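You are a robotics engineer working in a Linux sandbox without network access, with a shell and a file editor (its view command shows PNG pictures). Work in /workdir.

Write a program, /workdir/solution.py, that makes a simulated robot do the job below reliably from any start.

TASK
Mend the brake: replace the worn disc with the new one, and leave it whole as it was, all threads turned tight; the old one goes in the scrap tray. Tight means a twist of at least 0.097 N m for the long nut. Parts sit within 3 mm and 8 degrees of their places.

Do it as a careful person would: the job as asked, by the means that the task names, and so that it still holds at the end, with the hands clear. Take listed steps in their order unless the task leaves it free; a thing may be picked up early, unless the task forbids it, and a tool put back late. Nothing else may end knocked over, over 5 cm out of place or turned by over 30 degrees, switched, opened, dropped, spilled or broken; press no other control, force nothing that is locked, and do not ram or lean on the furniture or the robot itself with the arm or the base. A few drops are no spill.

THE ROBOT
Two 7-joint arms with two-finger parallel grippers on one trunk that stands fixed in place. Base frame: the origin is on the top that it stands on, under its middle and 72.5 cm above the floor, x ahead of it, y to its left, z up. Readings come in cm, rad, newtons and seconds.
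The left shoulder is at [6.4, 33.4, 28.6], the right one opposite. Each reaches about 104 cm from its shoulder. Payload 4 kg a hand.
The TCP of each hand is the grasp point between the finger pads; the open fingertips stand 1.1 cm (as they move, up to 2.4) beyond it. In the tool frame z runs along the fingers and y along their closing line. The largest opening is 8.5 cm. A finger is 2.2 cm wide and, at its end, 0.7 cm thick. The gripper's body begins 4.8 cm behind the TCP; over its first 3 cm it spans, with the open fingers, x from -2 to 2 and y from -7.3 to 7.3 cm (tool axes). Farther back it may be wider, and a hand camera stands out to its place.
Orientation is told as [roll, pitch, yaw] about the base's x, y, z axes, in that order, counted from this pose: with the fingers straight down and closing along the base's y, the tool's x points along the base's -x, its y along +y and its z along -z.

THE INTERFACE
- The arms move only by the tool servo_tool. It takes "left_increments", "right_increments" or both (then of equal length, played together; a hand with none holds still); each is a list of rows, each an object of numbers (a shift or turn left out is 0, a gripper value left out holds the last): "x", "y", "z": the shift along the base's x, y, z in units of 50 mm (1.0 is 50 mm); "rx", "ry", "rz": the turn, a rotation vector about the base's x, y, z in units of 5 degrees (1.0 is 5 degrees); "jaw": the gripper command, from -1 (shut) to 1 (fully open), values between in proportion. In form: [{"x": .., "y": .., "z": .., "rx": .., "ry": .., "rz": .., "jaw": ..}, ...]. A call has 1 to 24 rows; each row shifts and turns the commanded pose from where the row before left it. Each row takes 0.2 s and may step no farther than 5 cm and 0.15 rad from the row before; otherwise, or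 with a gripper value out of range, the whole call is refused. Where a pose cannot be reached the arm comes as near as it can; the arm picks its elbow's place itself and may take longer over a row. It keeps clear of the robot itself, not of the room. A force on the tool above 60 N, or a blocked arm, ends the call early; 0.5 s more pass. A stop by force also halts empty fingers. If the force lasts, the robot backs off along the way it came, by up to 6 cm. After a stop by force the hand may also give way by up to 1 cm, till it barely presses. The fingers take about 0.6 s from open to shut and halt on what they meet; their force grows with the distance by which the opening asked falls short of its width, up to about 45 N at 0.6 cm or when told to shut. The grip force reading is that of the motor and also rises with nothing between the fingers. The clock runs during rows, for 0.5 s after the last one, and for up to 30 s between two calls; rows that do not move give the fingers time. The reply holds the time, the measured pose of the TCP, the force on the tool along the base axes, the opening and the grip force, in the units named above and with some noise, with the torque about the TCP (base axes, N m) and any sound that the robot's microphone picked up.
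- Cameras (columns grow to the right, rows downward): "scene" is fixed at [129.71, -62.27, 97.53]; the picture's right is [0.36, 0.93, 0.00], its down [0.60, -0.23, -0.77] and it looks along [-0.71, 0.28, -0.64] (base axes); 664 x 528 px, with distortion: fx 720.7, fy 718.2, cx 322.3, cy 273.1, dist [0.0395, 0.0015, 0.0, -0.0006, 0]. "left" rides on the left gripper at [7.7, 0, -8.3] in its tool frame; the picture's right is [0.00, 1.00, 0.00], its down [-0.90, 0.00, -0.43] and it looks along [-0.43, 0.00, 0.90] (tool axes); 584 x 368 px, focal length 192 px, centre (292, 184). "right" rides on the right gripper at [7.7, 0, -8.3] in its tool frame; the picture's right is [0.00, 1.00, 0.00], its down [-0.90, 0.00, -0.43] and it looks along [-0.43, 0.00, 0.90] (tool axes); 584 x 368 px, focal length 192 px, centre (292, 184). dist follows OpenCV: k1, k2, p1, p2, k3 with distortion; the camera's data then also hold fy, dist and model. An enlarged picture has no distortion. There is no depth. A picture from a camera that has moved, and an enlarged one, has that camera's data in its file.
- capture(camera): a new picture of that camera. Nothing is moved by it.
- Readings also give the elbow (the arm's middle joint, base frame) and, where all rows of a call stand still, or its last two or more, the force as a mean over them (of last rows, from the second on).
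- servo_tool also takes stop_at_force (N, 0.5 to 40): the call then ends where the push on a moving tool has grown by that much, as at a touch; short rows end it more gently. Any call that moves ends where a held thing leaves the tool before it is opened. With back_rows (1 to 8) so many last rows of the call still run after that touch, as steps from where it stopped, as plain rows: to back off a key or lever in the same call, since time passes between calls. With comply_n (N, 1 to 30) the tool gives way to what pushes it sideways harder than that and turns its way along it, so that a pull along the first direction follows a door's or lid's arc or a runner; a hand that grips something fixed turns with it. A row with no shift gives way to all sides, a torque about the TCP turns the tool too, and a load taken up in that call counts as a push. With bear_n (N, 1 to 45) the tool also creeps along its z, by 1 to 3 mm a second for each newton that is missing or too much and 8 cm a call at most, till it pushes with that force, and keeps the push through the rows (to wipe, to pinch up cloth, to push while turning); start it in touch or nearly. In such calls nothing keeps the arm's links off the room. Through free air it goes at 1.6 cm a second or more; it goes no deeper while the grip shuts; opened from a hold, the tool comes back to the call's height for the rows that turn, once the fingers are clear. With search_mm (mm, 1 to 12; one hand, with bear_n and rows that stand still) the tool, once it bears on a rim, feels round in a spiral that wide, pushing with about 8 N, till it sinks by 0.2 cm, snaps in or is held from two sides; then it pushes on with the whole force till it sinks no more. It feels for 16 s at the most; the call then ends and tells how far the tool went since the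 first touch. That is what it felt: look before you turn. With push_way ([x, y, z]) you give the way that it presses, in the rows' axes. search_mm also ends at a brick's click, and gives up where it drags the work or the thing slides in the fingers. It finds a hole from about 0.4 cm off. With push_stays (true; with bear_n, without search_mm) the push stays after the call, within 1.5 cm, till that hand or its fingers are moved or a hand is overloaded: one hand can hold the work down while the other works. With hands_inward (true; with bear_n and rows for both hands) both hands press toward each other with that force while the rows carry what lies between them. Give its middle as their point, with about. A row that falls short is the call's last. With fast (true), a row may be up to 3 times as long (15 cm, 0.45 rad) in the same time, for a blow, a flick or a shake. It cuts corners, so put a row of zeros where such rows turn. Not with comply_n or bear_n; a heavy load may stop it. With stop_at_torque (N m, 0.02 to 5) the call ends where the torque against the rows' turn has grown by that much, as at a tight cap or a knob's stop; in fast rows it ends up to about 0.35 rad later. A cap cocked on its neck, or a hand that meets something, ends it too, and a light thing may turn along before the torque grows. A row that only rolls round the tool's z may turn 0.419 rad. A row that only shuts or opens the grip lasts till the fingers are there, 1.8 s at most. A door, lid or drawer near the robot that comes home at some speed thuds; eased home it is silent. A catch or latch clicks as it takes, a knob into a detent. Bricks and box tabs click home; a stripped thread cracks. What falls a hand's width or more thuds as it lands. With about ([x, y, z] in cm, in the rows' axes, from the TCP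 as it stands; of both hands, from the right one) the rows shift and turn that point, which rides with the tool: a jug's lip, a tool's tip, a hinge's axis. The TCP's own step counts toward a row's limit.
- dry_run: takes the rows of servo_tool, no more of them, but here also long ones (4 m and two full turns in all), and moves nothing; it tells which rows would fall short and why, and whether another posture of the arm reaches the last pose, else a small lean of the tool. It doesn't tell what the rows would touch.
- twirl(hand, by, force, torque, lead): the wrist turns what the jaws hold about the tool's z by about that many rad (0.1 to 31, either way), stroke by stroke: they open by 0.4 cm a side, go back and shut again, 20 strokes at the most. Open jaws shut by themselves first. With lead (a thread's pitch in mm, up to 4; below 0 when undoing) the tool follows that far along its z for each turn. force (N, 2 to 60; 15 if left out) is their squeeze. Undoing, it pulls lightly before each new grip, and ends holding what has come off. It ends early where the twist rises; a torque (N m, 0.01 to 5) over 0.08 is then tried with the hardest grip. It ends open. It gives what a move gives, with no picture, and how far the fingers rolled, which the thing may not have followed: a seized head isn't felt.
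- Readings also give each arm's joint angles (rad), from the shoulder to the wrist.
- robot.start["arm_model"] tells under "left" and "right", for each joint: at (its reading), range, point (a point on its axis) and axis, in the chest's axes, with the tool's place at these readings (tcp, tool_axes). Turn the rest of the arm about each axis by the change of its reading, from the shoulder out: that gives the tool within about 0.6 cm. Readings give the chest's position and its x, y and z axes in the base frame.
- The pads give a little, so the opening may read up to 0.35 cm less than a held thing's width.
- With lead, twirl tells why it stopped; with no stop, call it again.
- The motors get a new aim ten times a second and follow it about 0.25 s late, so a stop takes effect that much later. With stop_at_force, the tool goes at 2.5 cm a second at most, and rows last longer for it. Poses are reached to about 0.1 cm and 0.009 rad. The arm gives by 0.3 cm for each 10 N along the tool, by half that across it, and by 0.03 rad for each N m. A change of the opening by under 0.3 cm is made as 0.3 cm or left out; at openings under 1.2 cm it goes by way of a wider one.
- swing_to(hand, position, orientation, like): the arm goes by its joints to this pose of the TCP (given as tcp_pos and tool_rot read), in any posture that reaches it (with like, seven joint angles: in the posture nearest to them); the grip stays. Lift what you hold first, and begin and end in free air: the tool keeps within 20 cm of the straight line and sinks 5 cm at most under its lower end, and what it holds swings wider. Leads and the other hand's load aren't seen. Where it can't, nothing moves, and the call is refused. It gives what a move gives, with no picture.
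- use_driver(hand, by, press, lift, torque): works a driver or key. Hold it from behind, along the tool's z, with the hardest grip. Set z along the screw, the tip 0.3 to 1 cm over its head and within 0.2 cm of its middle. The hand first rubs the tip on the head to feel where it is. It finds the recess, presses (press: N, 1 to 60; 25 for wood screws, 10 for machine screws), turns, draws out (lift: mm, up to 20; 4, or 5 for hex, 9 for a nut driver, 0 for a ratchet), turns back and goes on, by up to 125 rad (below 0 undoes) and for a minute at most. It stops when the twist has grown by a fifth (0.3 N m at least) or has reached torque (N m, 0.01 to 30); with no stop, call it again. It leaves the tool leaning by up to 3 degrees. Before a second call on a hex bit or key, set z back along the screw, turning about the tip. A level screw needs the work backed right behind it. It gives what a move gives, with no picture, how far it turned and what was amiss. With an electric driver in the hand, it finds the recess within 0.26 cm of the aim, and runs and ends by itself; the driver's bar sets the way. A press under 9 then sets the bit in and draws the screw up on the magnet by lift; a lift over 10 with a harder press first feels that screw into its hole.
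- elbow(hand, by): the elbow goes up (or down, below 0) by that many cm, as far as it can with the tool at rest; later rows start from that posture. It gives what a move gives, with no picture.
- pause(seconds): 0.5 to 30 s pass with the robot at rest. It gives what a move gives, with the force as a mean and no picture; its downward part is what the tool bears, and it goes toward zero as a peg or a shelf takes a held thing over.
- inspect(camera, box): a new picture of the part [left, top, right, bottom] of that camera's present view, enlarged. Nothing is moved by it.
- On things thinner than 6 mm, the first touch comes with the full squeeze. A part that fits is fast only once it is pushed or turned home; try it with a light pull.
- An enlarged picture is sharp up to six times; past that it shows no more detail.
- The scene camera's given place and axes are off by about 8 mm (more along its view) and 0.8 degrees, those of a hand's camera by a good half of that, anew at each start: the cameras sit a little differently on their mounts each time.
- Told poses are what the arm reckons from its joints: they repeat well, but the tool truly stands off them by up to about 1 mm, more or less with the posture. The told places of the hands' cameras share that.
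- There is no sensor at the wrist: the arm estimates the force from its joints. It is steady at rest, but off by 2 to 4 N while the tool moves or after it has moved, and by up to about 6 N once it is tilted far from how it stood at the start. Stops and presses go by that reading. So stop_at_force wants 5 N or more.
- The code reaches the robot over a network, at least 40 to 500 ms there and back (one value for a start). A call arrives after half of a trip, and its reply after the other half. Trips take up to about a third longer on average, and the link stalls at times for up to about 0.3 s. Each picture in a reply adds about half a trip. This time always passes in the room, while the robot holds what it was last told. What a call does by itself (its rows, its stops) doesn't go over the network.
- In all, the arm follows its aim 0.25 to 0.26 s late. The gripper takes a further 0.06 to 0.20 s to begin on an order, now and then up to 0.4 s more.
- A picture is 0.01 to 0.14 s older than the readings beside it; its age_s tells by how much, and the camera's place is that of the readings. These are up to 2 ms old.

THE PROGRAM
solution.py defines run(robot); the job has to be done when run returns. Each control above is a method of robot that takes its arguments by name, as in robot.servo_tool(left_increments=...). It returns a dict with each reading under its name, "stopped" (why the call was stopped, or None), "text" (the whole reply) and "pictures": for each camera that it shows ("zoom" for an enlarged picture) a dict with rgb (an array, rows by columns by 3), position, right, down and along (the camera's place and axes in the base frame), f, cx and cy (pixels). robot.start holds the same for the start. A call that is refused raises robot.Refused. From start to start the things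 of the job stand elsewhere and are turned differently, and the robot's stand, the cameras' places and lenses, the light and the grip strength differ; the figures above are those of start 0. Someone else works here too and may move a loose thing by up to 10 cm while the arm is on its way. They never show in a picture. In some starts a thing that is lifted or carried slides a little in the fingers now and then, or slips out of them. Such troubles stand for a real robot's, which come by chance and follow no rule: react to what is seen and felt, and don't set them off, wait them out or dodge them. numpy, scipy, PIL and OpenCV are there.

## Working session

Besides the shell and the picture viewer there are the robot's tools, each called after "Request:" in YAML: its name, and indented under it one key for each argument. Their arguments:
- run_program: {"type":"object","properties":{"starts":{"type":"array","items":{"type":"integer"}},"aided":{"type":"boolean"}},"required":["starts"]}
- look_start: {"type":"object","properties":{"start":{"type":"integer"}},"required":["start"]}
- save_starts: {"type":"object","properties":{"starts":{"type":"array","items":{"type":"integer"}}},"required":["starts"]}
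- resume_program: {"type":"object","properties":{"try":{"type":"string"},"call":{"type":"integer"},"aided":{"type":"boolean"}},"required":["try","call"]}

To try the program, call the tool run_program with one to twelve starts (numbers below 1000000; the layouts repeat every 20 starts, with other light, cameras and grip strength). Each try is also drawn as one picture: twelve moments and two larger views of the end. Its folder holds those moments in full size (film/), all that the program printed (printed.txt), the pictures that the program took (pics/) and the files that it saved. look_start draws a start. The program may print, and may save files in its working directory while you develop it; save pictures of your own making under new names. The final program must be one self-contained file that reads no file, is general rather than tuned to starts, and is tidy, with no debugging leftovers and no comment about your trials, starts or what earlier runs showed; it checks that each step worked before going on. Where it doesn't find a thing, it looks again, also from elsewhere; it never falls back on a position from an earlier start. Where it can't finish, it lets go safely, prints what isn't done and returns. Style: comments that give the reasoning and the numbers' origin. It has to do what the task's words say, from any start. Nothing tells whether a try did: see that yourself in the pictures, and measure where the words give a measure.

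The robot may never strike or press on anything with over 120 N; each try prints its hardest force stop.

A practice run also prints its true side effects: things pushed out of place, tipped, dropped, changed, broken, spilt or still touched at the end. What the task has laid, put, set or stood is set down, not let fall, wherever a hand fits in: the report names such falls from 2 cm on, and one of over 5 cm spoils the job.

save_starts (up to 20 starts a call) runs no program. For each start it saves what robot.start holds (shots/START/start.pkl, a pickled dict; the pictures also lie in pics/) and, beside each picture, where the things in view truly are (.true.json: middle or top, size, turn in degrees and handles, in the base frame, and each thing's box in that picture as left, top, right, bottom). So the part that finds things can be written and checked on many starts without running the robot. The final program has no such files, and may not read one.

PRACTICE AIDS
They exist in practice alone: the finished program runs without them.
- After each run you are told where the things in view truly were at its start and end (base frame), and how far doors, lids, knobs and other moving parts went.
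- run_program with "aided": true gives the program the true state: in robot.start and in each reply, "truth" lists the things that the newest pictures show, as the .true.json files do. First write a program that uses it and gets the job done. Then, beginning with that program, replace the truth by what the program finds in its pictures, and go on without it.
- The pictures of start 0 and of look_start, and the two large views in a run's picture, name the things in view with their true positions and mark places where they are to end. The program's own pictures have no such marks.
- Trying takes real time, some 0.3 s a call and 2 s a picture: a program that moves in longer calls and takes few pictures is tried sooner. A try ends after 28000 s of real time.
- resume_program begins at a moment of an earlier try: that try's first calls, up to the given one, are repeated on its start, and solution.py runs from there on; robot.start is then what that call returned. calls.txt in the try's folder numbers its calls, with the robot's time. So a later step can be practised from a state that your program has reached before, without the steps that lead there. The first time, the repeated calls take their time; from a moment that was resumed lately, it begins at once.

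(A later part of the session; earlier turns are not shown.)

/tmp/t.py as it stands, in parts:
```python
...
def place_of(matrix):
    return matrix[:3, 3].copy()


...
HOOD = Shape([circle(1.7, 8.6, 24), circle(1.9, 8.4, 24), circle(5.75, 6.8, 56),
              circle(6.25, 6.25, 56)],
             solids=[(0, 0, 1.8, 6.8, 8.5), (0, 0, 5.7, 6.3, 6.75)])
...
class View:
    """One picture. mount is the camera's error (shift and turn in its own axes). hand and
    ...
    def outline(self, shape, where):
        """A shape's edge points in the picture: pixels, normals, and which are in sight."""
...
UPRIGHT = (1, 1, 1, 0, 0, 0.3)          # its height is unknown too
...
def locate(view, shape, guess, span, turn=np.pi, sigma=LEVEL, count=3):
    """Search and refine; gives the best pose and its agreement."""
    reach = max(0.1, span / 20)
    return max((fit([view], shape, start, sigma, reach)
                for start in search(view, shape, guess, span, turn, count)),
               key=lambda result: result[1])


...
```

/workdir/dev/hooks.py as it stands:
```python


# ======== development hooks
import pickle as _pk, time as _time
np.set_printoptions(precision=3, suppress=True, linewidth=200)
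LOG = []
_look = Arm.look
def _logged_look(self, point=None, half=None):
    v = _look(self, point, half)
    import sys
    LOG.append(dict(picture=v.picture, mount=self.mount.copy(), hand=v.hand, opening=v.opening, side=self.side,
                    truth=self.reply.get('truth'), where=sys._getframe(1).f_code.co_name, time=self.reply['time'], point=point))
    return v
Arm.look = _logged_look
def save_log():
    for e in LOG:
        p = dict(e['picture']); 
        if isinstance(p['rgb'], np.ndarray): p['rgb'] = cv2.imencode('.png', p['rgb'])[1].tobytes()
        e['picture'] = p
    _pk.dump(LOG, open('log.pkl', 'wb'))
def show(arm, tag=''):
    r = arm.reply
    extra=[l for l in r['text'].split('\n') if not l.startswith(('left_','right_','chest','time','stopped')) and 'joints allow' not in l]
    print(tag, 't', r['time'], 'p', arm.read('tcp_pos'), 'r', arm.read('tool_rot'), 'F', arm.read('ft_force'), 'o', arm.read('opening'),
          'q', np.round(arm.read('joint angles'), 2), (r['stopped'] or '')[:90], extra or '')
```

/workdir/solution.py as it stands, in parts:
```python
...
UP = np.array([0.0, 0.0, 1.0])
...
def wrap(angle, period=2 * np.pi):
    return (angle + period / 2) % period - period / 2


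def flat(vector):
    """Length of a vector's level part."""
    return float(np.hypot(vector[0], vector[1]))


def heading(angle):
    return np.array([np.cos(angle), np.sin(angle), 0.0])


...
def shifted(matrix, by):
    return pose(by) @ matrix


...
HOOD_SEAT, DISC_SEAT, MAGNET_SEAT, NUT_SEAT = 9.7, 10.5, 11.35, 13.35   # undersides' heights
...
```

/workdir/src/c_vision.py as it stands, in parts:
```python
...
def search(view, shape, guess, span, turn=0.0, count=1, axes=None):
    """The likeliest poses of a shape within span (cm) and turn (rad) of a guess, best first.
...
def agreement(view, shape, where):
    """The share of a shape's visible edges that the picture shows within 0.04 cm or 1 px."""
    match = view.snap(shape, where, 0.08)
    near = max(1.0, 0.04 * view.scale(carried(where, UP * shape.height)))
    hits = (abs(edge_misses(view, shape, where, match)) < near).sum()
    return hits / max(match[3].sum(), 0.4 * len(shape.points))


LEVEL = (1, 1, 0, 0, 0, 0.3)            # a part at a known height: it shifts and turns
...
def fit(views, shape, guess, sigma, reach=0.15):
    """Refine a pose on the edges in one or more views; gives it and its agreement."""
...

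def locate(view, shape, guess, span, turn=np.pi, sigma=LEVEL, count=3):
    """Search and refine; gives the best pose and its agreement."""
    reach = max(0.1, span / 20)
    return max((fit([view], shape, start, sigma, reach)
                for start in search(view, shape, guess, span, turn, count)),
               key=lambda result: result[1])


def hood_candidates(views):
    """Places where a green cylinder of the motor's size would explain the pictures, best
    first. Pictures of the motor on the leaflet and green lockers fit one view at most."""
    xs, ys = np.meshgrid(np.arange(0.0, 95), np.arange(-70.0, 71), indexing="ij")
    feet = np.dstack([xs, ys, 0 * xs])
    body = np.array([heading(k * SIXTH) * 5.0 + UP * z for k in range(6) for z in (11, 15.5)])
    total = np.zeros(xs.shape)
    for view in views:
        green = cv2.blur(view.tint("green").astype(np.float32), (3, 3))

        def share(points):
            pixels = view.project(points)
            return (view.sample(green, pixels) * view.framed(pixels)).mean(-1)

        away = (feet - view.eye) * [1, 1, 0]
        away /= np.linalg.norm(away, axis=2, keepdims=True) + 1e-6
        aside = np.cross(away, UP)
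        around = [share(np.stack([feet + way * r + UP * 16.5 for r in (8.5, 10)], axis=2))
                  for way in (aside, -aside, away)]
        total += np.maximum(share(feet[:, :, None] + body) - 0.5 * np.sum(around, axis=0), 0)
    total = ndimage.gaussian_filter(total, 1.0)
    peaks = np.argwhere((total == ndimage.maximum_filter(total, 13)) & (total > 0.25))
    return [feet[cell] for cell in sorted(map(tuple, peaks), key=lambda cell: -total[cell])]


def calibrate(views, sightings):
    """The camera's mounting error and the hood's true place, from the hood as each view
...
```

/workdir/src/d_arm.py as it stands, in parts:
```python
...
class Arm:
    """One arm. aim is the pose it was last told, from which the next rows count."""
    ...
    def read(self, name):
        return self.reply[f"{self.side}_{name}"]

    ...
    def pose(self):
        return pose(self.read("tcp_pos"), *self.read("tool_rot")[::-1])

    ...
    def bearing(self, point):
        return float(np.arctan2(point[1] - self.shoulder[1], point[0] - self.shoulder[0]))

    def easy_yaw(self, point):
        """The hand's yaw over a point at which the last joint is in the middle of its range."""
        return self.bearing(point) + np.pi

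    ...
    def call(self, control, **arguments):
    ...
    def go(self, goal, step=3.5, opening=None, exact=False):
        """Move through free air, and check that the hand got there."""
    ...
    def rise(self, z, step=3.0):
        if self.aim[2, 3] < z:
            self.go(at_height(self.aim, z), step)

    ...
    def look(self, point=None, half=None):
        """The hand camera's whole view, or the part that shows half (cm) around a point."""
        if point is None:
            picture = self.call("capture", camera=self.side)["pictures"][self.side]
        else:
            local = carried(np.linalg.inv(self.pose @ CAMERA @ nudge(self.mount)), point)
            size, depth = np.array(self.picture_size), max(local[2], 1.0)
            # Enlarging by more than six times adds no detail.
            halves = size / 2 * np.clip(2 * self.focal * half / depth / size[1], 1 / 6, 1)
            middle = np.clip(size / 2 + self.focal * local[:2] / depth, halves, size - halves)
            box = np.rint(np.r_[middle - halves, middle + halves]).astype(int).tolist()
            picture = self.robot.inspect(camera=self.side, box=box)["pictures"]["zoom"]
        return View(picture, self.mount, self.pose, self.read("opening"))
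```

Request:
run_program:
  starts: [0,1,2,6,11,15,17,9]
  aided: true

```text
start 0: the program crashed; ended at 34 s after 15 calls; force stops 0; side effects: none; picture: runs/012_start0/film.png
truly, at the start (base frame, cm): new disc middle [20.6, -31.5, 1.1], turned -94.0 degrees; brake hood middle [35.0, -18.0, 14.0], turned 0.0 degrees; scrap tray top [65.0, -18.7, 0.4], turned -8.0 degrees; leaflet middle [38.6, 8.5, 13.3], turned 10.0 degrees; scrap tray middle [65.0, -18.7, 1.8], turned -8.0 degrees
truly, at the end (base frame, cm): new disc middle [20.6, -31.5, 1.1], turned -94.0 degrees; brake hood middle [35.0, -18.0, 14.0], turned 0.0 degrees; scrap tray top [65.0, -18.7, 0.4], turned -8.0 degrees
rest False t 0.9 p [45.68, -5.56, 38.0] r [0.0, -0.002, 0.002] F [-0.2, 0.1, -0.2] o 8.53 q [ 0.85  0.62  0.21  0.76 -0.13  1.77  2.44]  
swing True t 15.4 p [36.02, -16.97, 37.98] r [0.0, -0.002, -2.651] F [0.0, -0.6, -1.0] o 8.53 q [ 0.62  0.06  0.14  1.56 -0.01  1.52  0.02]  
first [ 36. -17.   0.] [ 34.46  -18.197   9.213] 0.86875 0.16321414
 t 18.6 p [34.41, -18.15, 25.02] r [-0.002, -0.004, 2.328] F [0.7, -0.6, -0.4] o 8.53 q [ 0.64  0.1   0.18  1.96 -0.02  1.09 -1.26]  
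    [ 34.838 -17.953   9.748] 0.49375
 t 21.8 p [29.11, -20.97, 28.04] r [-0.003, 0.003, -2.649] F [0.3, -0.5, -0.4] o 8.53 q [ 0.62 -0.08  0.14  2.03  0.01  1.19  0.  ]  
    [ 34.68  -17.997   9.787] 0.4625
 t 25.0 p [34.46, -18.2, 24.05] r [0.0, -0.002, -1.353] F [-1.5, -1.1, -0.6] o 8.53 q [ 0.58  0.11  0.12  1.98 -0.01  1.06  1.33]  
    [ 35.001 -17.91    9.869] 0.49375
calibrated [-0.052 -0.035 -0.044  0.003  0.002  0.   ] [ 34.85  -17.972   9.7  ] 0.4 0.7071456899999999
{'name': 'brake hood', 'centre': [35.0, -18.0, 14.0], 'size': [12.5, 12.5, 8.6], 'yaw': 0.0, 'tilt': 0, 'foot_top_z': [9.7, 18.3]}
overview t 33.8 p [20.78, -25.97, 38.08] r [-0.002, 0.002, 1.573] F [2.2, 1.0, -0.9] o 8.53 q [ 0.17 -0.37 -0.15  1.9  -0.05  1.61 -1.88]  
Traceback (most recent call last):
  File "solution.py", line 675, in run
    try: run1(robot)
         ~~~~^^^^^^^
  File "solution.py", line 708, in run1
    arm.look()
    ~~~~~~~~^^
  File "solution.py", line 647, in _logged_look
    v = _look(self, point, half)
  File "solution.py", line 636, in look
    return View(picture, self.mount, self.pose, self.read("opening"))
                                     ^^^^^^^^^
  File "solution.py", line 482, in pose
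    return pose(self.read("tcp_pos"), *self.read("tool_rot")[::-1])
                ~~~~~~~~~^^^^^^^^^^^
  File "solution.py", line 478, in read
    return self.reply[f"{self.side}_{name}"]
           ~~~~~~~~~~^^^^^^^^^^^^^^^^^^^^^^^
KeyError: 'right_tcp_pos'

start 1: the program crashed; ended at 36 s after 13 calls; force stops 0; side effects: none; picture: runs/012_start1/film.png
truly, at the start (base frame, cm): new disc middle [31.2, -17.4, 1.1], turned 9.0 degrees; brake hood middle [55.0, -18.0, 14.0], turned 0.0 degrees; scrap tray top [85.7, -13.1, 0.4], turned -14.0 degrees; leaflet middle [48.1, 11.7, 13.3], turned -14.0 degrees
truly, at the end (base frame, cm): new disc middle [31.2, -17.4, 1.1], turned 9.0 degrees; brake hood middle [55.0, -18.0, 14.0], turned 0.0 degrees; scrap tray top [85.7, -13.1, 0.4], turned -14.0 degrees; leaflet middle [48.1, 11.7, 13.3], turned -14.0 degrees
rest False t 0.0 p [45.75, 4.27, 43.18] r [-0.005, 0.002, -0.002] F [0.0, 0.0, 0.0] o 8.52 q [ 0.5   0.47 -0.25  0.86  0.11  1.82  2.45]  
swing True t 13.5 p [55.03, -19.04, 37.95] r [0.002, -0.002, -2.864] F [1.2, -0.1, 0.2] o 8.52 q [ 0.27  0.49 -0.    0.98  0.    1.67  0.  ]  
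first [ 55. -19.   0.] [ 54.828 -17.877   9.603] 0.89375 0.15420860999999997
 t 17.6 p [54.76, -17.82, 25.04] r [0.0, 0.0, 2.119] F [0.2, -0.4, -0.1] o 8.52 q [ 0.45  0.52  0.26  1.35 -0.13  1.29 -1.22]  
    [ 55.213 -17.812   9.59 ] 0.8875
 t 21.6 p [48.98, -19.46, 28.04] r [-0.007, 0.003, -2.862] F [0.6, 0.2, 0.5] o 8.52 q [ 0.28  0.36 -0.03  1.5   0.    1.28 -0.03]  
    [ 54.803 -17.918   9.579] 0.9375
 t 25.7 p [54.83, -17.79, 24.05] r [0.0, 0.002, -1.56] F [0.9, 0.1, -0.5] o 8.52 q [ 0.12  0.55 -0.31  1.35  0.17  1.26  1.15]  
    [ 54.756 -18.263   9.584] 0.9125
calibrated [ 0.255 -0.093 -0.186  0.     0.002 -0.005] [ 55.047 -18.105   9.7  ] 0.88125 0.6341381800000001
{'name': 'brake hood', 'centre': [55.0, -18.0, 14.0], 'size': [12.5, 12.5, 8.6], 'yaw': 0.0, 'tilt': 0, 'foot_top_z': [9.7, 18.3]}
overview t 35.6 p [40.98, -26.02, 38.04] r [-0.007, 0.002, 1.574] F [0.4, -2.2, 0.0] o 8.52 q [ 0.34  0.09  0.16  1.52 -0.01  1.52 -1.74]  
Traceback (most recent call last):
  File "solution.py", line 675, in run
    try: run1(robot)
         ~~~~^^^^^^^
  File "solution.py", line 708, in run1
    arm.look()
    ~~~~~~~~^^
  File "solution.py", line 647, in _logged_look
    v = _look(self, point, half)
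  File "solution.py", line 636, in look
    return View(picture, self.mount, self.pose, self.read("opening"))
                                     ^^^^^^^^^
  File "solution.py", line 482, in pose
    return pose(self.read("tcp_pos"), *self.read("tool_rot")[::-1])
                ~~~~~~~~~^^^^^^^^^^^
  File "solution.py", line 478, in read
    return self.reply[f"{self.side}_{name}"]
           ~~~~~~~~~~^^^^^^^^^^^^^^^^^^^^^^^
KeyError: 'right_tcp_pos'

start 2: the program crashed; ended at 36 s after 14 calls; force stops 0; side effects: none; picture: runs/012_start2/film.png
truly, at the start (base frame, cm): new disc middle [29.6, -9.5, 1.1], turned 143.0 degrees; brake hood middle [45.0, -18.0, 14.0], turned 0.0 degrees; scrap tray top [73.1, -24.3, 0.4], turned -11.0 degrees; leaflet middle [34.3, 11.9, 13.3], turned 12.0 degrees; scrap tray middle [73.1, -24.3, 1.8], turned -11.0 degrees
truly, at the end (base frame, cm): new disc middle [29.6, -9.5, 1.1], turned 143.0 degrees; brake hood middle [45.0, -18.0, 14.0], turned 0.0 degrees; scrap tray top [73.1, -24.3, 0.4], turned -11.0 degrees
rest False t 1.2 p [54.25, -1.96, 37.95] r [0.0, 0.0, -0.002] F [0.1, 1.3, 0.2] o 8.51 q [ 0.57  0.81 -0.25  0.41  0.19  1.93  2.47]  
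swing True t 15.1 p [45.03, -19.04, 38.03] r [0.0, 0.005, -2.799] F [-0.7, -1.0, -0.4] o 8.51 q [ 0.39  0.24  0.06  1.35 -0.02  1.55  0.02]  
first [ 45. -19.   0.] [ 44.695 -18.07    9.316] 0.9 0.15865126000000002
 t 18.9 p [44.64, -18.0, 24.92] r [0.002, -0.005, 2.19] F [0.9, -1.4, -1.0] o 8.51 q [ 0.51  0.31  0.2   1.69 -0.07  1.16 -1.25]  
    [ 44.928 -17.748   9.315] 0.9375
 t 22.7 p [39.08, -20.06, 27.96] r [0.0, -0.004, -2.796] F [-0.9, -2.3, -1.8] o 8.51 q [ 0.36  0.15 -0.01  1.79  0.    1.21 -0.02]  
    [ 44.686 -17.812   9.846] 0.45
 t 26.4 p [44.72, -18.04, 23.94] r [-0.003, -0.007, -1.492] F [-0.6, 0.2, -0.4] o 8.51 q [ 0.22  0.33 -0.21  1.69  0.08  1.13  1.2 ]  
    [ 44.623 -17.963   9.74 ] 0.41875
calibrated [ 0.263 -0.044 -0.453  0.001 -0.005 -0.004] [ 44.938 -18.042   9.7  ] 0.8625 0.6231695899999998
{'name': 'brake hood', 'centre': [45.0, -18.0, 14.0], 'size': [12.5, 12.5, 8.6], 'yaw': 0.0, 'tilt': 0, 'foot_top_z': [9.7, 18.3]}
overview t 35.7 p [30.85, -26.03, 37.92] r [0.002, -0.01, 1.573] F [1.1, 0.4, -0.2] o 8.51 q [ 0.18 -0.13 -0.06  1.75 -0.02  1.52 -1.81]  
Traceback (most recent call last):
  File "solution.py", line 675, in run
    try: run1(robot)
         ~~~~^^^^^^^
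  File "solution.py", line 708, in run1
    arm.look()
    ~~~~~~~~^^
  File "solution.py", line 647, in _logged_look
    v = _look(self, point, half)
  File "solution.py", line 636, in look
    return View(picture, self.mount, self.pose, self.read("opening"))
                                     ^^^^^^^^^
  File "solution.py", line 482, in pose
    return pose(self.read("tcp_pos"), *self.read("tool_rot")[::-1])
                ~~~~~~~~~^^^^^^^^^^^
  File "solution.py", line 478, in read
    return self.reply[f"{self.side}_{name}"]
           ~~~~~~~~~~^^^^^^^^^^^^^^^^^^^^^^^
KeyError: 'right_tcp_pos'

start 6: the program crashed; ended at 34 s after 14 calls; force stops 0; side effects: none; picture: runs/012_start6/film.png
truly, at the start (base frame, cm): new disc middle [15.7, -22.7, 1.1], turned 153.0 degrees; brake hood middle [35.0, -18.0, 14.0], turned 0.0 degrees; scrap tray top [62.7, -23.3, 0.4], turned 4.0 degrees; leaflet middle [35.4, 8.7, 13.3], turned 18.0 degrees
truly, at the end (base frame, cm): new disc middle [15.7, -22.7, 1.1], turned 153.0 degrees; brake hood middle [35.0, -18.0, 14.0], turned 0.0 degrees; scrap tray top [62.7, -23.3, 0.4], turned 4.0 degrees
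rest False t 0.9 p [45.89, -3.42, 38.02] r [-0.002, -0.002, 0.0] F [0.5, -0.7, -1.6] o 8.52 q [ 0.71  0.58 -0.06  0.83  0.04  1.73  2.38]  
swing True t 14.2 p [34.99, -18.96, 37.97] r [0.003, 0.0, -2.691] F [-1.2, 1.1, 0.3] o 8.52 q [ 0.35  0.02 -0.1   1.6   0.    1.52 -0.  ]  
first [ 35. -19.   0.] [ 34.891 -17.559   9.273] 0.8625 0.24436048999999999
 t 17.8 p [34.88, -17.58, 25.08] r [-0.002, -0.002, 2.292] F [0.0, 0.2, 1.0] o 8.52 q [ 0.5   0.11  0.02  1.93 -0.    1.09 -1.33]  
    [ 35.712 -17.848   9.634] 0.45
 t 21.2 p [29.48, -20.18, 28.1] r [-0.009, 0.0, -2.693] F [-0.6, 1.5, 0.4] o 8.52 q [ 0.46 -0.06 -0.02  2.   -0.01  1.19 -0.03]  
    [ 34.941 -17.321   9.808] 0.4375
 t 24.6 p [34.94, -17.62, 24.06] r [-0.007, 0.002, -1.391] F [0.2, 0.7, 0.8] o 8.52 q [ 0.42  0.13 -0.06  1.95  0.    1.07  1.26]  
    [ 34.671 -17.569   9.712] 0.44375
calibrated [ 0.45   0.32  -0.372  0.003 -0.     0.001] [ 35.037 -17.972   9.7  ] 0.8125 0.7197683899999998
{'name': 'brake hood', 'centre': [35.0, -18.0, 14.0], 'size': [12.5, 12.5, 8.6], 'yaw': 0.0, 'tilt': 0, 'foot_top_z': [9.7, 18.3]}
overview t 33.6 p [21.04, -26.06, 38.01] r [-0.005, 0.002, 1.574] F [-0.4, 0.7, 0.0] o 8.52 q [-0.   -0.38 -0.24  1.89 -0.08  1.61 -1.79]  
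Traceback (most recent call last):
  File "solution.py", line 675, in run
    try: run1(robot)
         ~~~~^^^^^^^
  File "solution.py", line 708, in run1
    arm.look()
    ~~~~~~~~^^
  File "solution.py", line 647, in _logged_look
    v = _look(self, point, half)
  File "solution.py", line 636, in look
    return View(picture, self.mount, self.pose, self.read("opening"))
                                     ^^^^^^^^^
  File "solution.py", line 482, in pose
    return pose(self.read("tcp_pos"), *self.read("tool_rot")[::-1])
                ~~~~~~~~~^^^^^^^^^^^
  File "solution.py", line 478, in read
    return self.reply[f"{self.side}_{name}"]
           ~~~~~~~~~~^^^^^^^^^^^^^^^^^^^^^^^
KeyError: 'right_tcp_pos'

start 11: the program crashed; ended at 31 s after 14 calls; force stops 0; side effects: none; picture: runs/012_start11/film.png
truly, at the start (base frame, cm): new disc middle [23.2, -34.0, 1.1], turned -131.0 degrees; brake hood middle [13.0, -15.0, 14.0], turned 90.0 degrees; scrap tray top [16.6, 12.6, 0.4], turned 96.0 degrees
truly, at the end (base frame, cm): new disc middle [23.2, -34.0, 1.1], turned -131.0 degrees; brake hood middle [13.0, -15.0, 14.0], turned 90.0 degrees; scrap tray top [16.6, 12.6, 0.4], turned 96.0 degrees
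rest False t 1.1 p [40.42, -50.07, 38.04] r [-0.002, -0.005, 0.0] F [0.3, 0.0, -0.9] o 8.53 q [ 0.01  0.17  0.58  1.46 -0.1   1.54 -2.57]  
swing True t 13.6 p [14.0, -12.02, 38.05] r [0.0, -0.002, 1.744] F [0.4, -0.6, -1.8] o 8.53 q [1.39 0.35 0.   1.19 0.   1.6  0.  ]  
first [ 14. -12.   0.] [ 12.973 -15.376   9.731] 0.83125 0.17007091000000002
 t 17.2 p [12.99, -15.34, 24.92] r [0.004, 0.002, 0.449] F [-0.4, 0.6, -1.4] o 8.53 q [ 1.24  0.5  -0.29  1.42  0.14  1.25  1.15]  
    [ 12.619 -15.152   9.696] 0.81875
 t 20.9 p [11.89, -9.4, 28.03] r [0.0, 0.009, 1.75] F [0.4, -0.4, -1.7] o 8.53 q [ 1.39  0.31 -0.06  1.58  0.02  1.25 -0.06]  
    [ 13.02  -15.277   9.726] 0.8625
 t 24.4 p [13.0, -15.35, 24.0] r [-0.004, 0.004, 3.049] F [1.2, -0.1, -0.3] o 8.53 q [ 1.57  0.48  0.22  1.45 -0.11  1.22 -1.24]  
    [ 13.197 -14.9     9.73 ] 0.80625
calibrated [ 0.155  0.167  0.134 -0.007 -0.004  0.001] [ 12.877 -14.947   9.7  ] 0.8 0.67170419
{'name': 'brake hood', 'centre': [13.0, -15.0, 14.0], 'size': [12.5, 12.5, 8.6], 'yaw': 90.0, 'tilt': 0, 'foot_top_z': [9.7, 18.3]}
Traceback (most recent call last):
  File "solution.py", line 675, in run
    try: run1(robot)
         ~~~~^^^^^^^
  File "solution.py", line 707, in run1
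    arm.go(motor @ pose((u, -8, 38), np.pi / 2)); show(arm, 'overview')
    ~~~~~~^^^^^^^^^^^^^^^^^^^^^^^^^^^^^^^^^^^^^^
  File "solution.py", line 586, in go
    raise Trouble(f"the {self.side} hand stopped {distance:.1f} cm short: {why}")
<run_path>.Trouble: the left hand stopped 3.0 cm short: out of reach

start 15: the program crashed; ended at 34 s after 15 calls; force stops 0; side effects: none; picture: runs/012_start15/film.png
truly, at the start (base frame, cm): new disc middle [25.9, -40.4, 1.1], turned -98.0 degrees; brake hood middle [18.0, -15.0, 14.0], turned 90.0 degrees; scrap tray top [19.3, 16.4, 0.4], turned 113.0 degrees
truly, at the end (base frame, cm): new disc middle [25.9, -40.4, 1.1], turned -98.0 degrees; brake hood middle [18.0, -15.0, 14.0], turned 90.0 degrees; scrap tray top [19.3, 16.4, 0.4], turned 113.0 degrees
rest False t 1.2 p [47.84, -50.23, 37.97] r [0.0, -0.002, -0.002] F [-0.2, 0.7, -0.8] o 8.5 q [ 0.17  0.41  0.91  1.24 -0.32  1.64 -2.46]  
swing True t 16.2 p [16.99, -15.0, 38.03] r [-0.003, 0.003, 1.792] F [1.2, -0.7, -0.5] o 8.5 q [ 1.36  0.44  0.02  1.06 -0.    1.64  0.01]  
first [ 17. -15.   0.] [ 18.149 -15.345   9.637] 0.85 0.16609461000000003
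 t 20.0 p [18.18, -15.27, 24.91] r [0.005, -0.003, 0.501] F [1.5, -1.6, 1.7] o 8.5 q [ 1.15  0.52 -0.28  1.38  0.14  1.27  1.2 ]  
    [ 17.675 -15.291   9.635] 0.70625
 t 23.7 p [16.81, -9.42, 28.02] r [0.002, 0.0, 1.803] F [-1.9, -2.4, -1.2] o 8.5 q [ 1.29  0.34 -0.04  1.54  0.01  1.27  0.01]  
    [ 18.205 -15.339   9.654] 0.89375
 t 27.3 p [18.23, -15.32, 23.92] r [0.004, 0.0, 3.098] F [0.0, -0.6, 0.2] o 8.5 q [ 1.48  0.5   0.25  1.42 -0.13  1.23 -1.17]  
    [ 18.366 -14.816   9.634] 0.8625
calibrated [ 0.218  0.363  0.128 -0.002 -0.003 -0.   ] [ 17.955 -14.961   9.7  ] 0.7 0.64105567
{'name': 'brake hood', 'centre': [18.0, -15.0, 14.0], 'size': [12.5, 12.5, 8.6], 'yaw': 90.0, 'tilt': 0, 'foot_top_z': [9.7, 18.3]}
Traceback (most recent call last):
  File "solution.py", line 675, in run
    try: run1(robot)
         ~~~~^^^^^^^
  File "solution.py", line 707, in run1
    arm.go(motor @ pose((u, -8, 38), np.pi / 2)); show(arm, 'overview')
    ~~~~~~^^^^^^^^^^^^^^^^^^^^^^^^^^^^^^^^^^^^^^
  File "solution.py", line 586, in go
    raise Trouble(f"the {self.side} hand stopped {distance:.1f} cm short: {why}")
<run_path>.Trouble: the left hand stopped 5.6 cm short: out of reach

start 17: the program crashed; ended at 32 s after 14 calls; force stops 0; side effects: none; picture: runs/012_start17/film.png
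truly, at the start (base frame, cm): new disc middle [27.0, -11.0, 1.1], turned 166.0 degrees; brake hood middle [18.0, 5.0, 14.0], turned 90.0 degrees; scrap tray top [22.0, 24.3, 0.4], turned 91.0 degrees; scrap tray middle [22.0, 24.3, 1.8], turned 91.0 degrees
truly, at the end (base frame, cm): new disc middle [27.0, -11.0, 1.1], turned 166.0 degrees; brake hood middle [18.0, 5.0, 14.0], turned 90.0 degrees; scrap tray top [22.0, 24.3, 0.4], turned 91.0 degrees
rest False t 1.2 p [49.61, 47.22, 38.0] r [0.002, -0.002, -0.002] F [1.5, 2.0, 0.7] o 8.5 q [ 0.29  0.46  1.04  1.22 -0.39  1.67 -2.48]  
swing True t 14.9 p [17.99, 3.97, 37.98] r [0.004, 0.002, -1.887] F [-1.4, 2.2, 1.5] o 8.5 q [ 1.28  0.18  0.02  1.43 -0.    1.53  0.  ]  
first [18.  4.  0.] [18.191  5.116  9.368] 0.8875 0.18180433999999995
 t 18.1 p [18.15, 5.15, 25.05] r [0.0, -0.002, 3.103] F [-0.6, 0.8, 2.1] o 8.5 q [ 1.38  0.27  0.16  1.73 -0.05  1.14 -1.25]  
    [18.442  4.933  9.682] 0.34375
 t 21.3 p [16.42, -0.59, 28.07] r [-0.007, -0.004, -1.88] F [-1.1, 1.1, 0.0] o 8.5 q [ 1.21  0.12 -0.04  1.82 -0.    1.21  0.01]  
    [18.211  5.06   9.359] 0.925
 t 24.6 p [18.2, 5.22, 24.06] r [-0.007, 0.0, -0.581] F [-1.2, 1.0, 1.4] o 8.5 q [ 1.11  0.3  -0.2   1.73  0.06  1.12  1.24]  
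    [17.976  5.41   9.7  ] 0.34375
calibrated [-0.173  0.112 -0.281 -0.004  0.003 -0.   ] [18.078  5.026  9.7  ] 0.8625 0.7073142699999999
{'name': 'brake hood', 'centre': [18.0, 5.0, 14.0], 'size': [12.5, 12.5, 8.6], 'yaw': 90.0, 'tilt': 0, 'foot_top_z': [9.7, 18.3]}
overview t 31.6 p [26.18, -8.91, 38.07] r [-0.003, -0.005, -3.14] F [-1.9, 0.4, 1.5] o 8.5 q [ 0.92 -0.    0.06  1.62 -0.    1.52 -0.86]  
Traceback (most recent call last):
  File "solution.py", line 675, in run
    try: run1(robot)
         ~~~~^^^^^^^
  File "solution.py", line 708, in run1
    arm.look()
    ~~~~~~~~^^
  File "solution.py", line 647, in _logged_look
    v = _look(self, point, half)
  File "solution.py", line 636, in look
    return View(picture, self.mount, self.pose, self.read("opening"))
                                     ^^^^^^^^^
  File "solution.py", line 482, in pose
    return pose(self.read("tcp_pos"), *self.read("tool_rot")[::-1])
                ~~~~~~~~~^^^^^^^^^^^
  File "solution.py", line 478, in read
    return self.reply[f"{self.side}_{name}"]
           ~~~~~~~~~~^^^^^^^^^^^^^^^^^^^^^^^
KeyError: 'right_tcp_pos'

start 9: the program crashed; ended at 33 s after 13 calls; force stops 0; side effects: none; picture: runs/012_start9/film.png
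truly, at the start (base frame, cm): new disc middle [24.0, -14.0, 1.1], turned -177.0 degrees; brake hood middle [55.0, -18.0, 14.0], turned 0.0 degrees; scrap tray top [83.0, -20.4, 0.4], turned 38.0 degrees; leaflet middle [38.8, 16.0, 13.3], turned 11.0 degrees
truly, at the end (base frame, cm): new disc middle [24.0, -14.0, 1.1], turned -177.0 degrees; brake hood middle [55.0, -18.0, 14.0], turned 0.0 degrees; scrap tray top [83.0, -20.4, 0.4], turned 38.0 degrees; leaflet middle [38.8, 16.0, 13.3], turned 11.0 degrees
rest False t 0.0 p [45.74, 4.31, 41.17] r [-0.004, 0.002, 0.0] F [0.0, 0.0, 0.0] o 8.5 q [ 0.58  0.44 -0.07  0.95  0.03  1.74  2.5 ]  
swing True t 13.7 p [55.01, -17.97, 38.02] r [0.004, 0.002, -2.845] F [0.8, -1.1, -0.8] o 8.5 q [0.3  0.49 0.   0.97 0.   1.68 0.  ]  
first [ 55. -18.   0.] [ 55.192 -18.188   9.644] 0.90625 0.23648375
 t 17.2 p [55.2, -18.21, 24.85] r [0.0, -0.003, 2.136] F [-1.2, -0.7, -1.3] o 8.5 q [ 0.45  0.53  0.27  1.34 -0.14  1.29 -1.18]  
    [ 54.969 -18.083   9.617] 0.9
 t 20.6 p [49.52, -19.96, 27.99] r [-0.003, 0.0, -2.84] F [0.4, 0.4, -0.6] o 8.5 q [ 0.27  0.37 -0.02  1.48  0.    1.29  0.01]  
    [ 55.139 -18.137   9.624] 0.9125
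 t 24.1 p [55.23, -18.24, 23.99] r [-0.005, -0.002, -1.541] F [-0.8, 0.1, 0.2] o 8.5 q [ 0.11  0.56 -0.3   1.34  0.17  1.27  1.18]  
    [ 55.207 -17.948   9.605] 0.88125
calibrated [-0.044  0.047 -0.067 -0.001 -0.005 -0.003] [ 55.069 -17.984   9.7  ] 0.9 0.74905702
{'name': 'brake hood', 'centre': [55.0, -18.0, 14.0], 'size': [12.5, 12.5, 8.6], 'yaw': 0.0, 'tilt': 0, 'foot_top_z': [9.7, 18.3]}
overview t 32.9 p [41.04, -26.07, 37.92] r [-0.003, -0.003, 1.567] F [-0.2, -0.8, -0.9] o 8.5 q [ 0.35  0.1   0.18  1.52 -0.02  1.52 -1.74]  
Traceback (most recent call last):
  File "solution.py", line 675, in run
    try: run1(robot)
         ~~~~^^^^^^^
  File "solution.py", line 708, in run1
    arm.look()
    ~~~~~~~~^^
  File "solution.py", line 647, in _logged_look
    v = _look(self, point, half)
  File "solution.py", line 636, in look
    return View(picture, self.mount, self.pose, self.read("opening"))
                                     ^^^^^^^^^
  File "solution.py", line 482, in pose
    return pose(self.read("tcp_pos"), *self.read("tool_rot")[::-1])
                ~~~~~~~~~^^^^^^^^^^^
  File "solution.py", line 478, in read
    return self.reply[f"{self.side}_{name}"]
           ~~~~~~~~~~^^^^^^^^^^^^^^^^^^^^^^^
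KeyError: 'right_tcp_pos'
```

```bash
cd /workdir && cat > dev/off.py <<'E'
# offline helpers (exec'd after the modules)
import pickle, glob, json, time, sys
from PIL import Image, ImageDraw
np.set_printoptions(precision=3, suppress=True, linewidth=200)
def load(run, mount=True):
    L = pickle.load(open(glob.glob(f'runs/{run}*')[0] + '/log.pkl', 'rb'))
    for e in L:
        p = e['picture']; p['rgb'] = cv2.imdecode(np.frombuffer(p['rgb'], np.uint8), 1)
        e['view'] = View(p, e['mount'] if mount else None, e['hand'], e['opening'])
    return L
def draw(view, items, text='', k=1):
    im = Image.fromarray(view.rgb).resize((view.rgb.shape[1]*k, view.rgb.shape[0]*k)); d = ImageDraw.Draw(im)
    for shape, where in items:
        px, n, ok = view.outline(shape, where)
        for (u, v), o in zip((px+0.5)*k-0.5, ok):
            d.ellipse([u-1, v-1, u+1, v+1], fill=(255, 0, 255) if o else (0, 120, 255))
    d.text((3, 3), text, fill=(255, 255, 0)); return im
def sheet(ims, cols, out='pics/a.png', sc=1):
    ims = [i if isinstance(i, Image.Image) else Image.fromarray(i) for i in ims]
    if sc != 1: ims = [i.resize((int(i.width*sc), int(i.height*sc)), Image.LANCZOS) for i in ims]
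    w = max(i.width for i in ims); h = max(i.height for i in ims)
    W = Image.new('RGB', (w*cols, h*((len(ims)+cols-1)//cols)))
    for k, i in enumerate(ims): W.paste(i, ((k % cols)*w, (k//cols)*h))
    W.save(out)
def truth(e, name):
    for t in e['truth'] or []:
        if t['name'] == name and 'centre' in t: return t
E
cat > off.sh <<'E'
#!/bin/bash
# usage: off.sh < script : runs a script after the program's modules and the offline helpers
cd /workdir; cat src/*.py dev/off.py - > /tmp/off_$$.py; python3 /tmp/off_$$.py "$@"; rm /tmp/off_$$.py
E
chmod +x off.sh; ./off.sh <<'E'
ims=[]
for run,xy in (('012_start0',(35,-18)),('012_start17',(18,5))):
    L=load(run)
    for e in L[:3]:
        v=e['view']; w,s=locate(v,HOOD,pose([*xy,9.7]),2.5,sigma=UPRIGHT)
        ims.append(draw(v,[(HOOD,w)],f'{s:.2f} {place_of(w)}'))
sheet(ims,3)
E
```

```text
(no output)
```

View /workdir/pics/a.png

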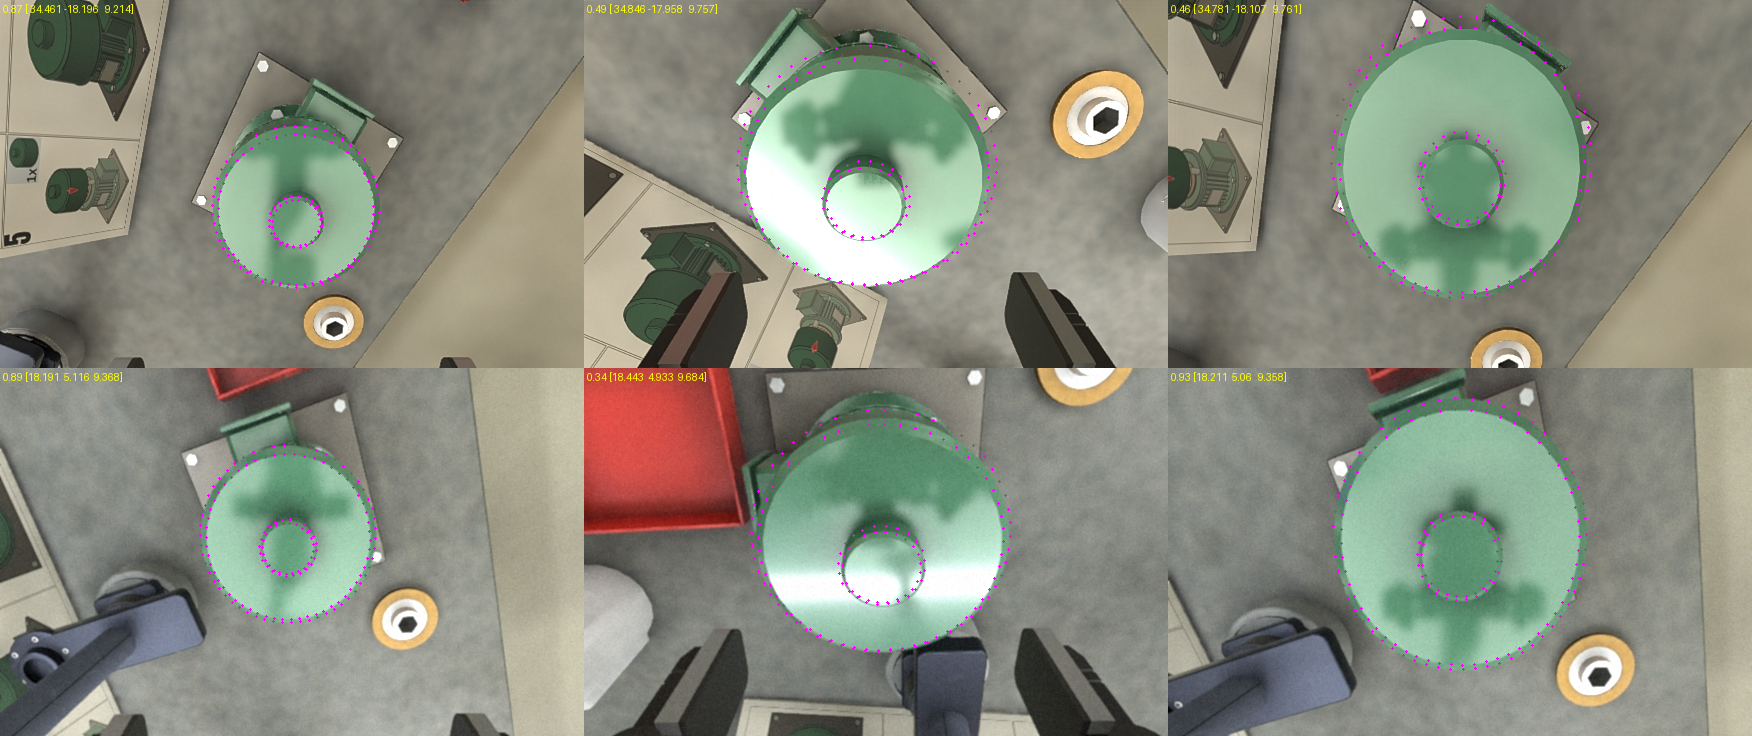

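```bash
cd /workdir && python3 - <<'E'
p='src/c_vision.py'; s=open(p).read()
old=s[s.index('def locate('):s.index('def hood_candidates')]
new='''def locate(view, shape, guess, span, turn=np.pi, sigma=LEVEL, count=3, heights=(0.0,)):
    """Search and refine, starting from each of the heights (cm) over the guess. Gives the
    best pose and its agreement."""
    starts = [start for height in heights
              for start in search(view, shape, shifted(guess, UP * height), span, turn, count)]
    return max((fit([view], shape, start, sigma, max(0.1, span / 20)) for start in starts),
               key=lambda result: result[1])


'''
s=s.replace(old,new); open(p,'w').write(s)
p='src/d_arm.py'; s=open(p).read()
s=s.replace('''self.call("capture", camera=self.side)["pictures"]''','''self.robot.capture(camera=self.side)["pictures"]''')
open(p,'w').write(s)
p='dev/hooks.py'; s=open(p).read()
s=s.replace("def show(arm","_logf = open('log.txt', 'w')\ndef say(*a):\n    print(*a, file=_logf, flush=True)\ndef show(arm").replace("    print(tag, 't'","    say(tag, 't'")
open(p,'w').write(s)
E
cat > dev/s1.py <<'E'

def rest(arm, motor):
    here = arm.bearing(place_of(arm.pose))
    ahead = np.radians(10) * -np.sign(arm.shoulder[1])
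    swing = max((here, ahead), key=lambda a: abs(wrap(a - arm.bearing(motor))))
    goal = pose(arm.shoulder * [1, 1, 0] + heading(swing) * 40 + UP * 46, swing + np.pi)
    arm.rise(38)
    ok = arm.swing(goal); show(arm, f'rest {ok}')
    if not ok: print('rest refused'); arm.go(goal)

def run(robot):
    try: run1(robot)
    finally: save_log()

def run1(robot):
    arms = [Arm(robot, s) for s in ('left', 'right')]
    place = hood_candidates([View(p) for p in robot.start['pictures'].values()])[0]
    arm, spare = sorted(arms, key=lambda a: abs(flat(place - a.shoulder) - 42))
    rest(spare, place)
    arm.rise(38)
    yaw = arm.easy_yaw(place)
    goal = pose(place + UP * 38, yaw)
    ok = arm.swing(goal); show(arm, f'swing {ok}')
    if not ok: print('swing refused'); arm.go(goal)
    v = arm.look(place + UP * 14, 14)
    H = np.arange(-1.2, 1.3, 0.4)
    where, score = locate(v, HOOD, pose(place + UP * HOOD_SEAT), 6, sigma=UPRIGHT, heights=H, count=1)
    views, sightings, sc = [v], [where], [score]
    mid = place_of(where) * [1, 1, 0]
    arm.go(pose(mid + UP * 38, yaw - 1.3)); arm.look()
    for turn, z, back in ((-1.3, 25, 0), (0, 28, 6), (1.3, 24, 0)):
        arm.go(pose(mid + UP * z + heading(yaw + turn) * back, yaw + turn)); show(arm)
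        v = arm.look(mid + UP * 16, 9)
        where, score = locate(v, HOOD, pose(mid + UP * HOOD_SEAT), 2.5, sigma=UPRIGHT, heights=H, count=1)
        views.append(v); sightings.append(where); sc.append(score)
    arm.mount, hood, score = calibrate(views, sightings)
    print(np.round(sc, 2), arm.mount, place_of(hood), score)
    arm.rise(38); arm.look()
E
cat src/[a-d]_*.py dev/hooks.py dev/s1.py > solution.py
```

```text
(no output)
```

Request:
run_program:
  starts: [0,1,2,3,4,5,6,7,8,9]
  aided: true

```text
start 0: the program ran to its end; ended at 34 s after 15 calls; force stops 0; side effects: none; picture: runs/013_start0/film.png
truly, at the start (base frame, cm): new disc middle [20.6, -31.5, 1.1], turned -94.0 degrees; brake hood middle [35.0, -18.0, 14.0], turned 0.0 degrees; scrap tray top [65.0, -18.7, 0.4], turned -8.0 degrees; leaflet middle [38.6, 8.5, 13.3], turned 10.0 degrees; scrap tray middle [65.0, -18.7, 1.8], turned -8.0 degrees
truly, at the end (base frame, cm): new disc middle [20.6, -31.5, 1.1], turned -94.0 degrees; brake hood middle [35.0, -18.0, 14.0], turned 0.0 degrees; scrap tray top [65.0, -18.7, 0.4], turned -8.0 degrees; leaflet middle [38.6, 8.5, 13.3], turned 10.0 degrees
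[0.89 0.93 0.96 0.9 ] [-0.078 -0.21  -0.707  0.004  0.005 -0.001] [ 35.035 -17.954   9.7  ] 0.89375

start 1: the program ran to its end; ended at 37 s after 13 calls; force stops 0; side effects: none; picture: runs/013_start1/film.png
truly, at the start (base frame, cm): new disc middle [31.2, -17.4, 1.1], turned 9.0 degrees; brake hood middle [55.0, -18.0, 14.0], turned 0.0 degrees; scrap tray top [85.7, -13.1, 0.4], turned -14.0 degrees; leaflet middle [48.1, 11.7, 13.3], turned -14.0 degrees
truly, at the end (base frame, cm): new disc middle [31.2, -17.4, 1.1], turned 9.0 degrees; brake hood middle [55.0, -18.0, 14.0], turned 0.0 degrees; scrap tray top [85.7, -13.1, 0.4], turned -14.0 degrees; leaflet middle [48.1, 11.7, 13.3], turned -14.0 degrees
[0.91 0.84 0.88 0.91] [ 0.264 -0.114 -0.176 -0.     0.002 -0.005] [ 55.04 -18.1    9.7 ] 0.825

start 2: the program ran to its end; ended at 37 s after 14 calls; force stops 0; side effects: none; picture: runs/013_start2/film.png
truly, at the start (base frame, cm): new disc middle [29.6, -9.5, 1.1], turned 143.0 degrees; brake hood middle [45.0, -18.0, 14.0], turned 0.0 degrees; scrap tray top [73.1, -24.3, 0.4], turned -11.0 degrees; leaflet middle [34.3, 11.9, 13.3], turned 12.0 degrees; scrap tray middle [73.1, -24.3, 1.8], turned -11.0 degrees
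truly, at the end (base frame, cm): new disc middle [29.6, -9.5, 1.1], turned 143.0 degrees; brake hood middle [45.0, -18.0, 14.0], turned 0.0 degrees; scrap tray top [73.1, -24.3, 0.4], turned -11.0 degrees; leaflet middle [34.3, 11.9, 13.3], turned 12.0 degrees
[0.91 0.96 0.95 0.86] [ 0.239 -0.009 -0.454  0.002 -0.004 -0.007] [ 44.944 -18.036   9.7  ] 0.8625

start 3: the program ran to its end; ended at 37 s after 14 calls; force stops 0; side effects: none; picture: runs/013_start3/film.png
truly, at the start (base frame, cm): new disc middle [25.8, -24.3, 1.1], turned -57.0 degrees; brake hood middle [45.0, -18.0, 14.0], turned 0.0 degrees; scrap tray top [63.5, -13.6, 0.4], turned 4.0 degrees; leaflet middle [27.9, 12.9, 13.3], turned 0.0 degrees; scrap tray middle [63.5, -13.6, 1.8], turned 4.0 degrees
truly, at the end (base frame, cm): new disc middle [25.8, -24.3, 1.1], turned -57.0 degrees; brake hood middle [45.0, -18.0, 14.0], turned 0.0 degrees; scrap tray top [63.5, -13.6, 0.4], turned 4.0 degrees; scrap tray middle [63.5, -13.6, 1.8], turned 4.0 degrees; leaflet middle [27.9, 12.9, 13.3], turned 0.0 degrees
[0.91 0.84 0.96 0.84] [-0.017 -0.194  0.158 -0.008 -0.     0.009] [ 45.073 -18.076   9.7  ] 0.85

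start 4: the program ran to its end; ended at 34 s after 13 calls; force stops 0; side effects: none; picture: runs/013_start4/film.png
truly, at the start (base frame, cm): new disc middle [17.5, -21.5, 1.1], turned 166.0 degrees; brake hood middle [45.0, -18.0, 14.0], turned 0.0 degrees; scrap tray top [78.0, -17.5, 0.4], turned -18.0 degrees; leaflet middle [32.4, 10.2, 13.3], turned 17.0 degrees
truly, at the end (base frame, cm): new disc middle [17.5, -21.5, 1.1], turned 166.0 degrees; brake hood middle [45.0, -18.0, 14.0], turned 0.0 degrees; scrap tray top [78.0, -17.5, 0.4], turned -18.0 degrees; leaflet middle [32.4, 10.2, 13.3], turned 17.0 degrees
[0.94 0.9  0.91 0.91] [ 0.407  0.183 -0.518 -0.004  0.001 -0.001] [ 44.952 -18.046   9.7  ] 0.89375

start 5: the program ran to its end; ended at 37 s after 14 calls; force stops 0; side effects: none; picture: runs/013_start5/film.png
truly, at the start (base frame, cm): new disc middle [34.4, -28.5, 1.1], turned 52.0 degrees; brake hood middle [55.0, -18.0, 14.0], turned 0.0 degrees; scrap tray top [88.9, -16.1, 0.4], turned 7.0 degrees; leaflet middle [60.1, 17.5, 13.3], turned 12.0 degrees
truly, at the end (base frame, cm): new disc middle [34.4, -28.5, 1.1], turned 52.0 degrees; brake hood middle [55.0, -18.0, 14.0], turned 0.0 degrees; scrap tray top [88.9, -16.1, 0.4], turned 7.0 degrees; leaflet middle [60.1, 17.5, 13.3], turned 12.0 degrees
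[0.89 0.93 0.93 0.92] [-0.408 -0.062 -0.925 -0.    -0.001  0.   ] [ 54.907 -18.007   9.7  ] 0.8875

start 6: the program ran to its end; ended at 34 s after 14 calls; force stops 0; side effects: none; picture: runs/013_start6/film.png
truly, at the start (base frame, cm): new disc middle [15.7, -22.7, 1.1], turned 153.0 degrees; brake hood middle [35.0, -18.0, 14.0], turned 0.0 degrees; scrap tray top [62.7, -23.3, 0.4], turned 4.0 degrees; leaflet middle [35.4, 8.7, 13.3], turned 18.0 degrees
truly, at the end (base frame, cm): new disc middle [15.7, -22.7, 1.1], turned 153.0 degrees; brake hood middle [35.0, -18.0, 14.0], turned 0.0 degrees; scrap tray top [62.7, -23.3, 0.4], turned 4.0 degrees; leaflet middle [35.4, 8.7, 13.3], turned 18.0 degrees
[0.86 0.92 0.88 0.81] [ 0.426  0.35  -0.362  0.004  0.    -0.001] [ 35.032 -17.953   9.7  ] 0.80625

start 7: the program ran to its end; ended at 38 s after 15 calls; force stops 0; side effects: none; picture: runs/013_start7/film.png
truly, at the start (base frame, cm): new disc middle [32.5, -32.4, 1.1], turned -42.0 degrees; brake hood middle [35.0, -18.0, 14.0], turned 0.0 degrees; scrap tray top [67.4, -28.3, 0.4], turned 4.0 degrees; leaflet middle [30.7, 5.5, 13.3], turned -11.0 degrees; scrap tray middle [67.4, -28.3, 1.8], turned 4.0 degrees
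truly, at the end (base frame, cm): new disc middle [32.5, -32.4, 1.1], turned -42.0 degrees; brake hood middle [35.0, -18.0, 14.0], turned 0.0 degrees; scrap tray top [67.4, -28.3, 0.4], turned 4.0 degrees; leaflet middle [30.7, 5.5, 13.3], turned -11.0 degrees
[0.93 0.86 0.94 0.83] [-0.056 -0.389  0.136  0.002 -0.008 -0.008] [ 35.048 -17.992   9.7  ] 0.86875

start 8: the program ran to its end; ended at 35 s after 15 calls; force stops 0; side effects: none; picture: runs/013_start8/film.png
truly, at the start (base frame, cm): new disc middle [22.0, -29.5, 1.1], turned 73.0 degrees; brake hood middle [45.0, -18.0, 14.0], turned 0.0 degrees; scrap tray top [72.0, -16.4, 0.4], turned 12.0 degrees; leaflet middle [41.6, 4.9, 13.3], turned -3.0 degrees
truly, at the end (base frame, cm): new disc middle [22.0, -29.5, 1.1], turned 73.0 degrees; brake hood middle [45.0, -18.0, 14.0], turned 0.0 degrees; scrap tray top [72.0, -16.4, 0.4], turned 12.0 degrees; leaflet middle [41.6, 4.9, 13.3], turned -3.0 degrees
[0.91 0.88 0.92 0.88] [-0.14  -0.011 -1.08   0.001  0.002 -0.007] [ 45.025 -18.057   9.7  ] 0.8875

start 9: the program ran to its end; ended at 34 s after 13 calls; force stops 0; side effects: none; picture: runs/013_start9/film.png
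truly, at the start (base frame, cm): new disc middle [24.0, -14.0, 1.1], turned -177.0 degrees; brake hood middle [55.0, -18.0, 14.0], turned 0.0 degrees; scrap tray top [83.0, -20.4, 0.4], turned 38.0 degrees; leaflet middle [38.8, 16.0, 13.3], turned 11.0 degrees
truly, at the end (base frame, cm): new disc middle [24.0, -14.0, 1.1], turned -177.0 degrees; brake hood middle [55.0, -18.0, 14.0], turned 0.0 degrees; scrap tray top [83.0, -20.4, 0.4], turned 38.0 degrees; leaflet middle [38.8, 16.0, 13.3], turned 11.0 degrees
[0.9  0.88 0.95 0.88] [-0.053  0.051 -0.068 -0.001 -0.005 -0.001] [ 55.06  -18.005   9.7  ] 0.8875
```

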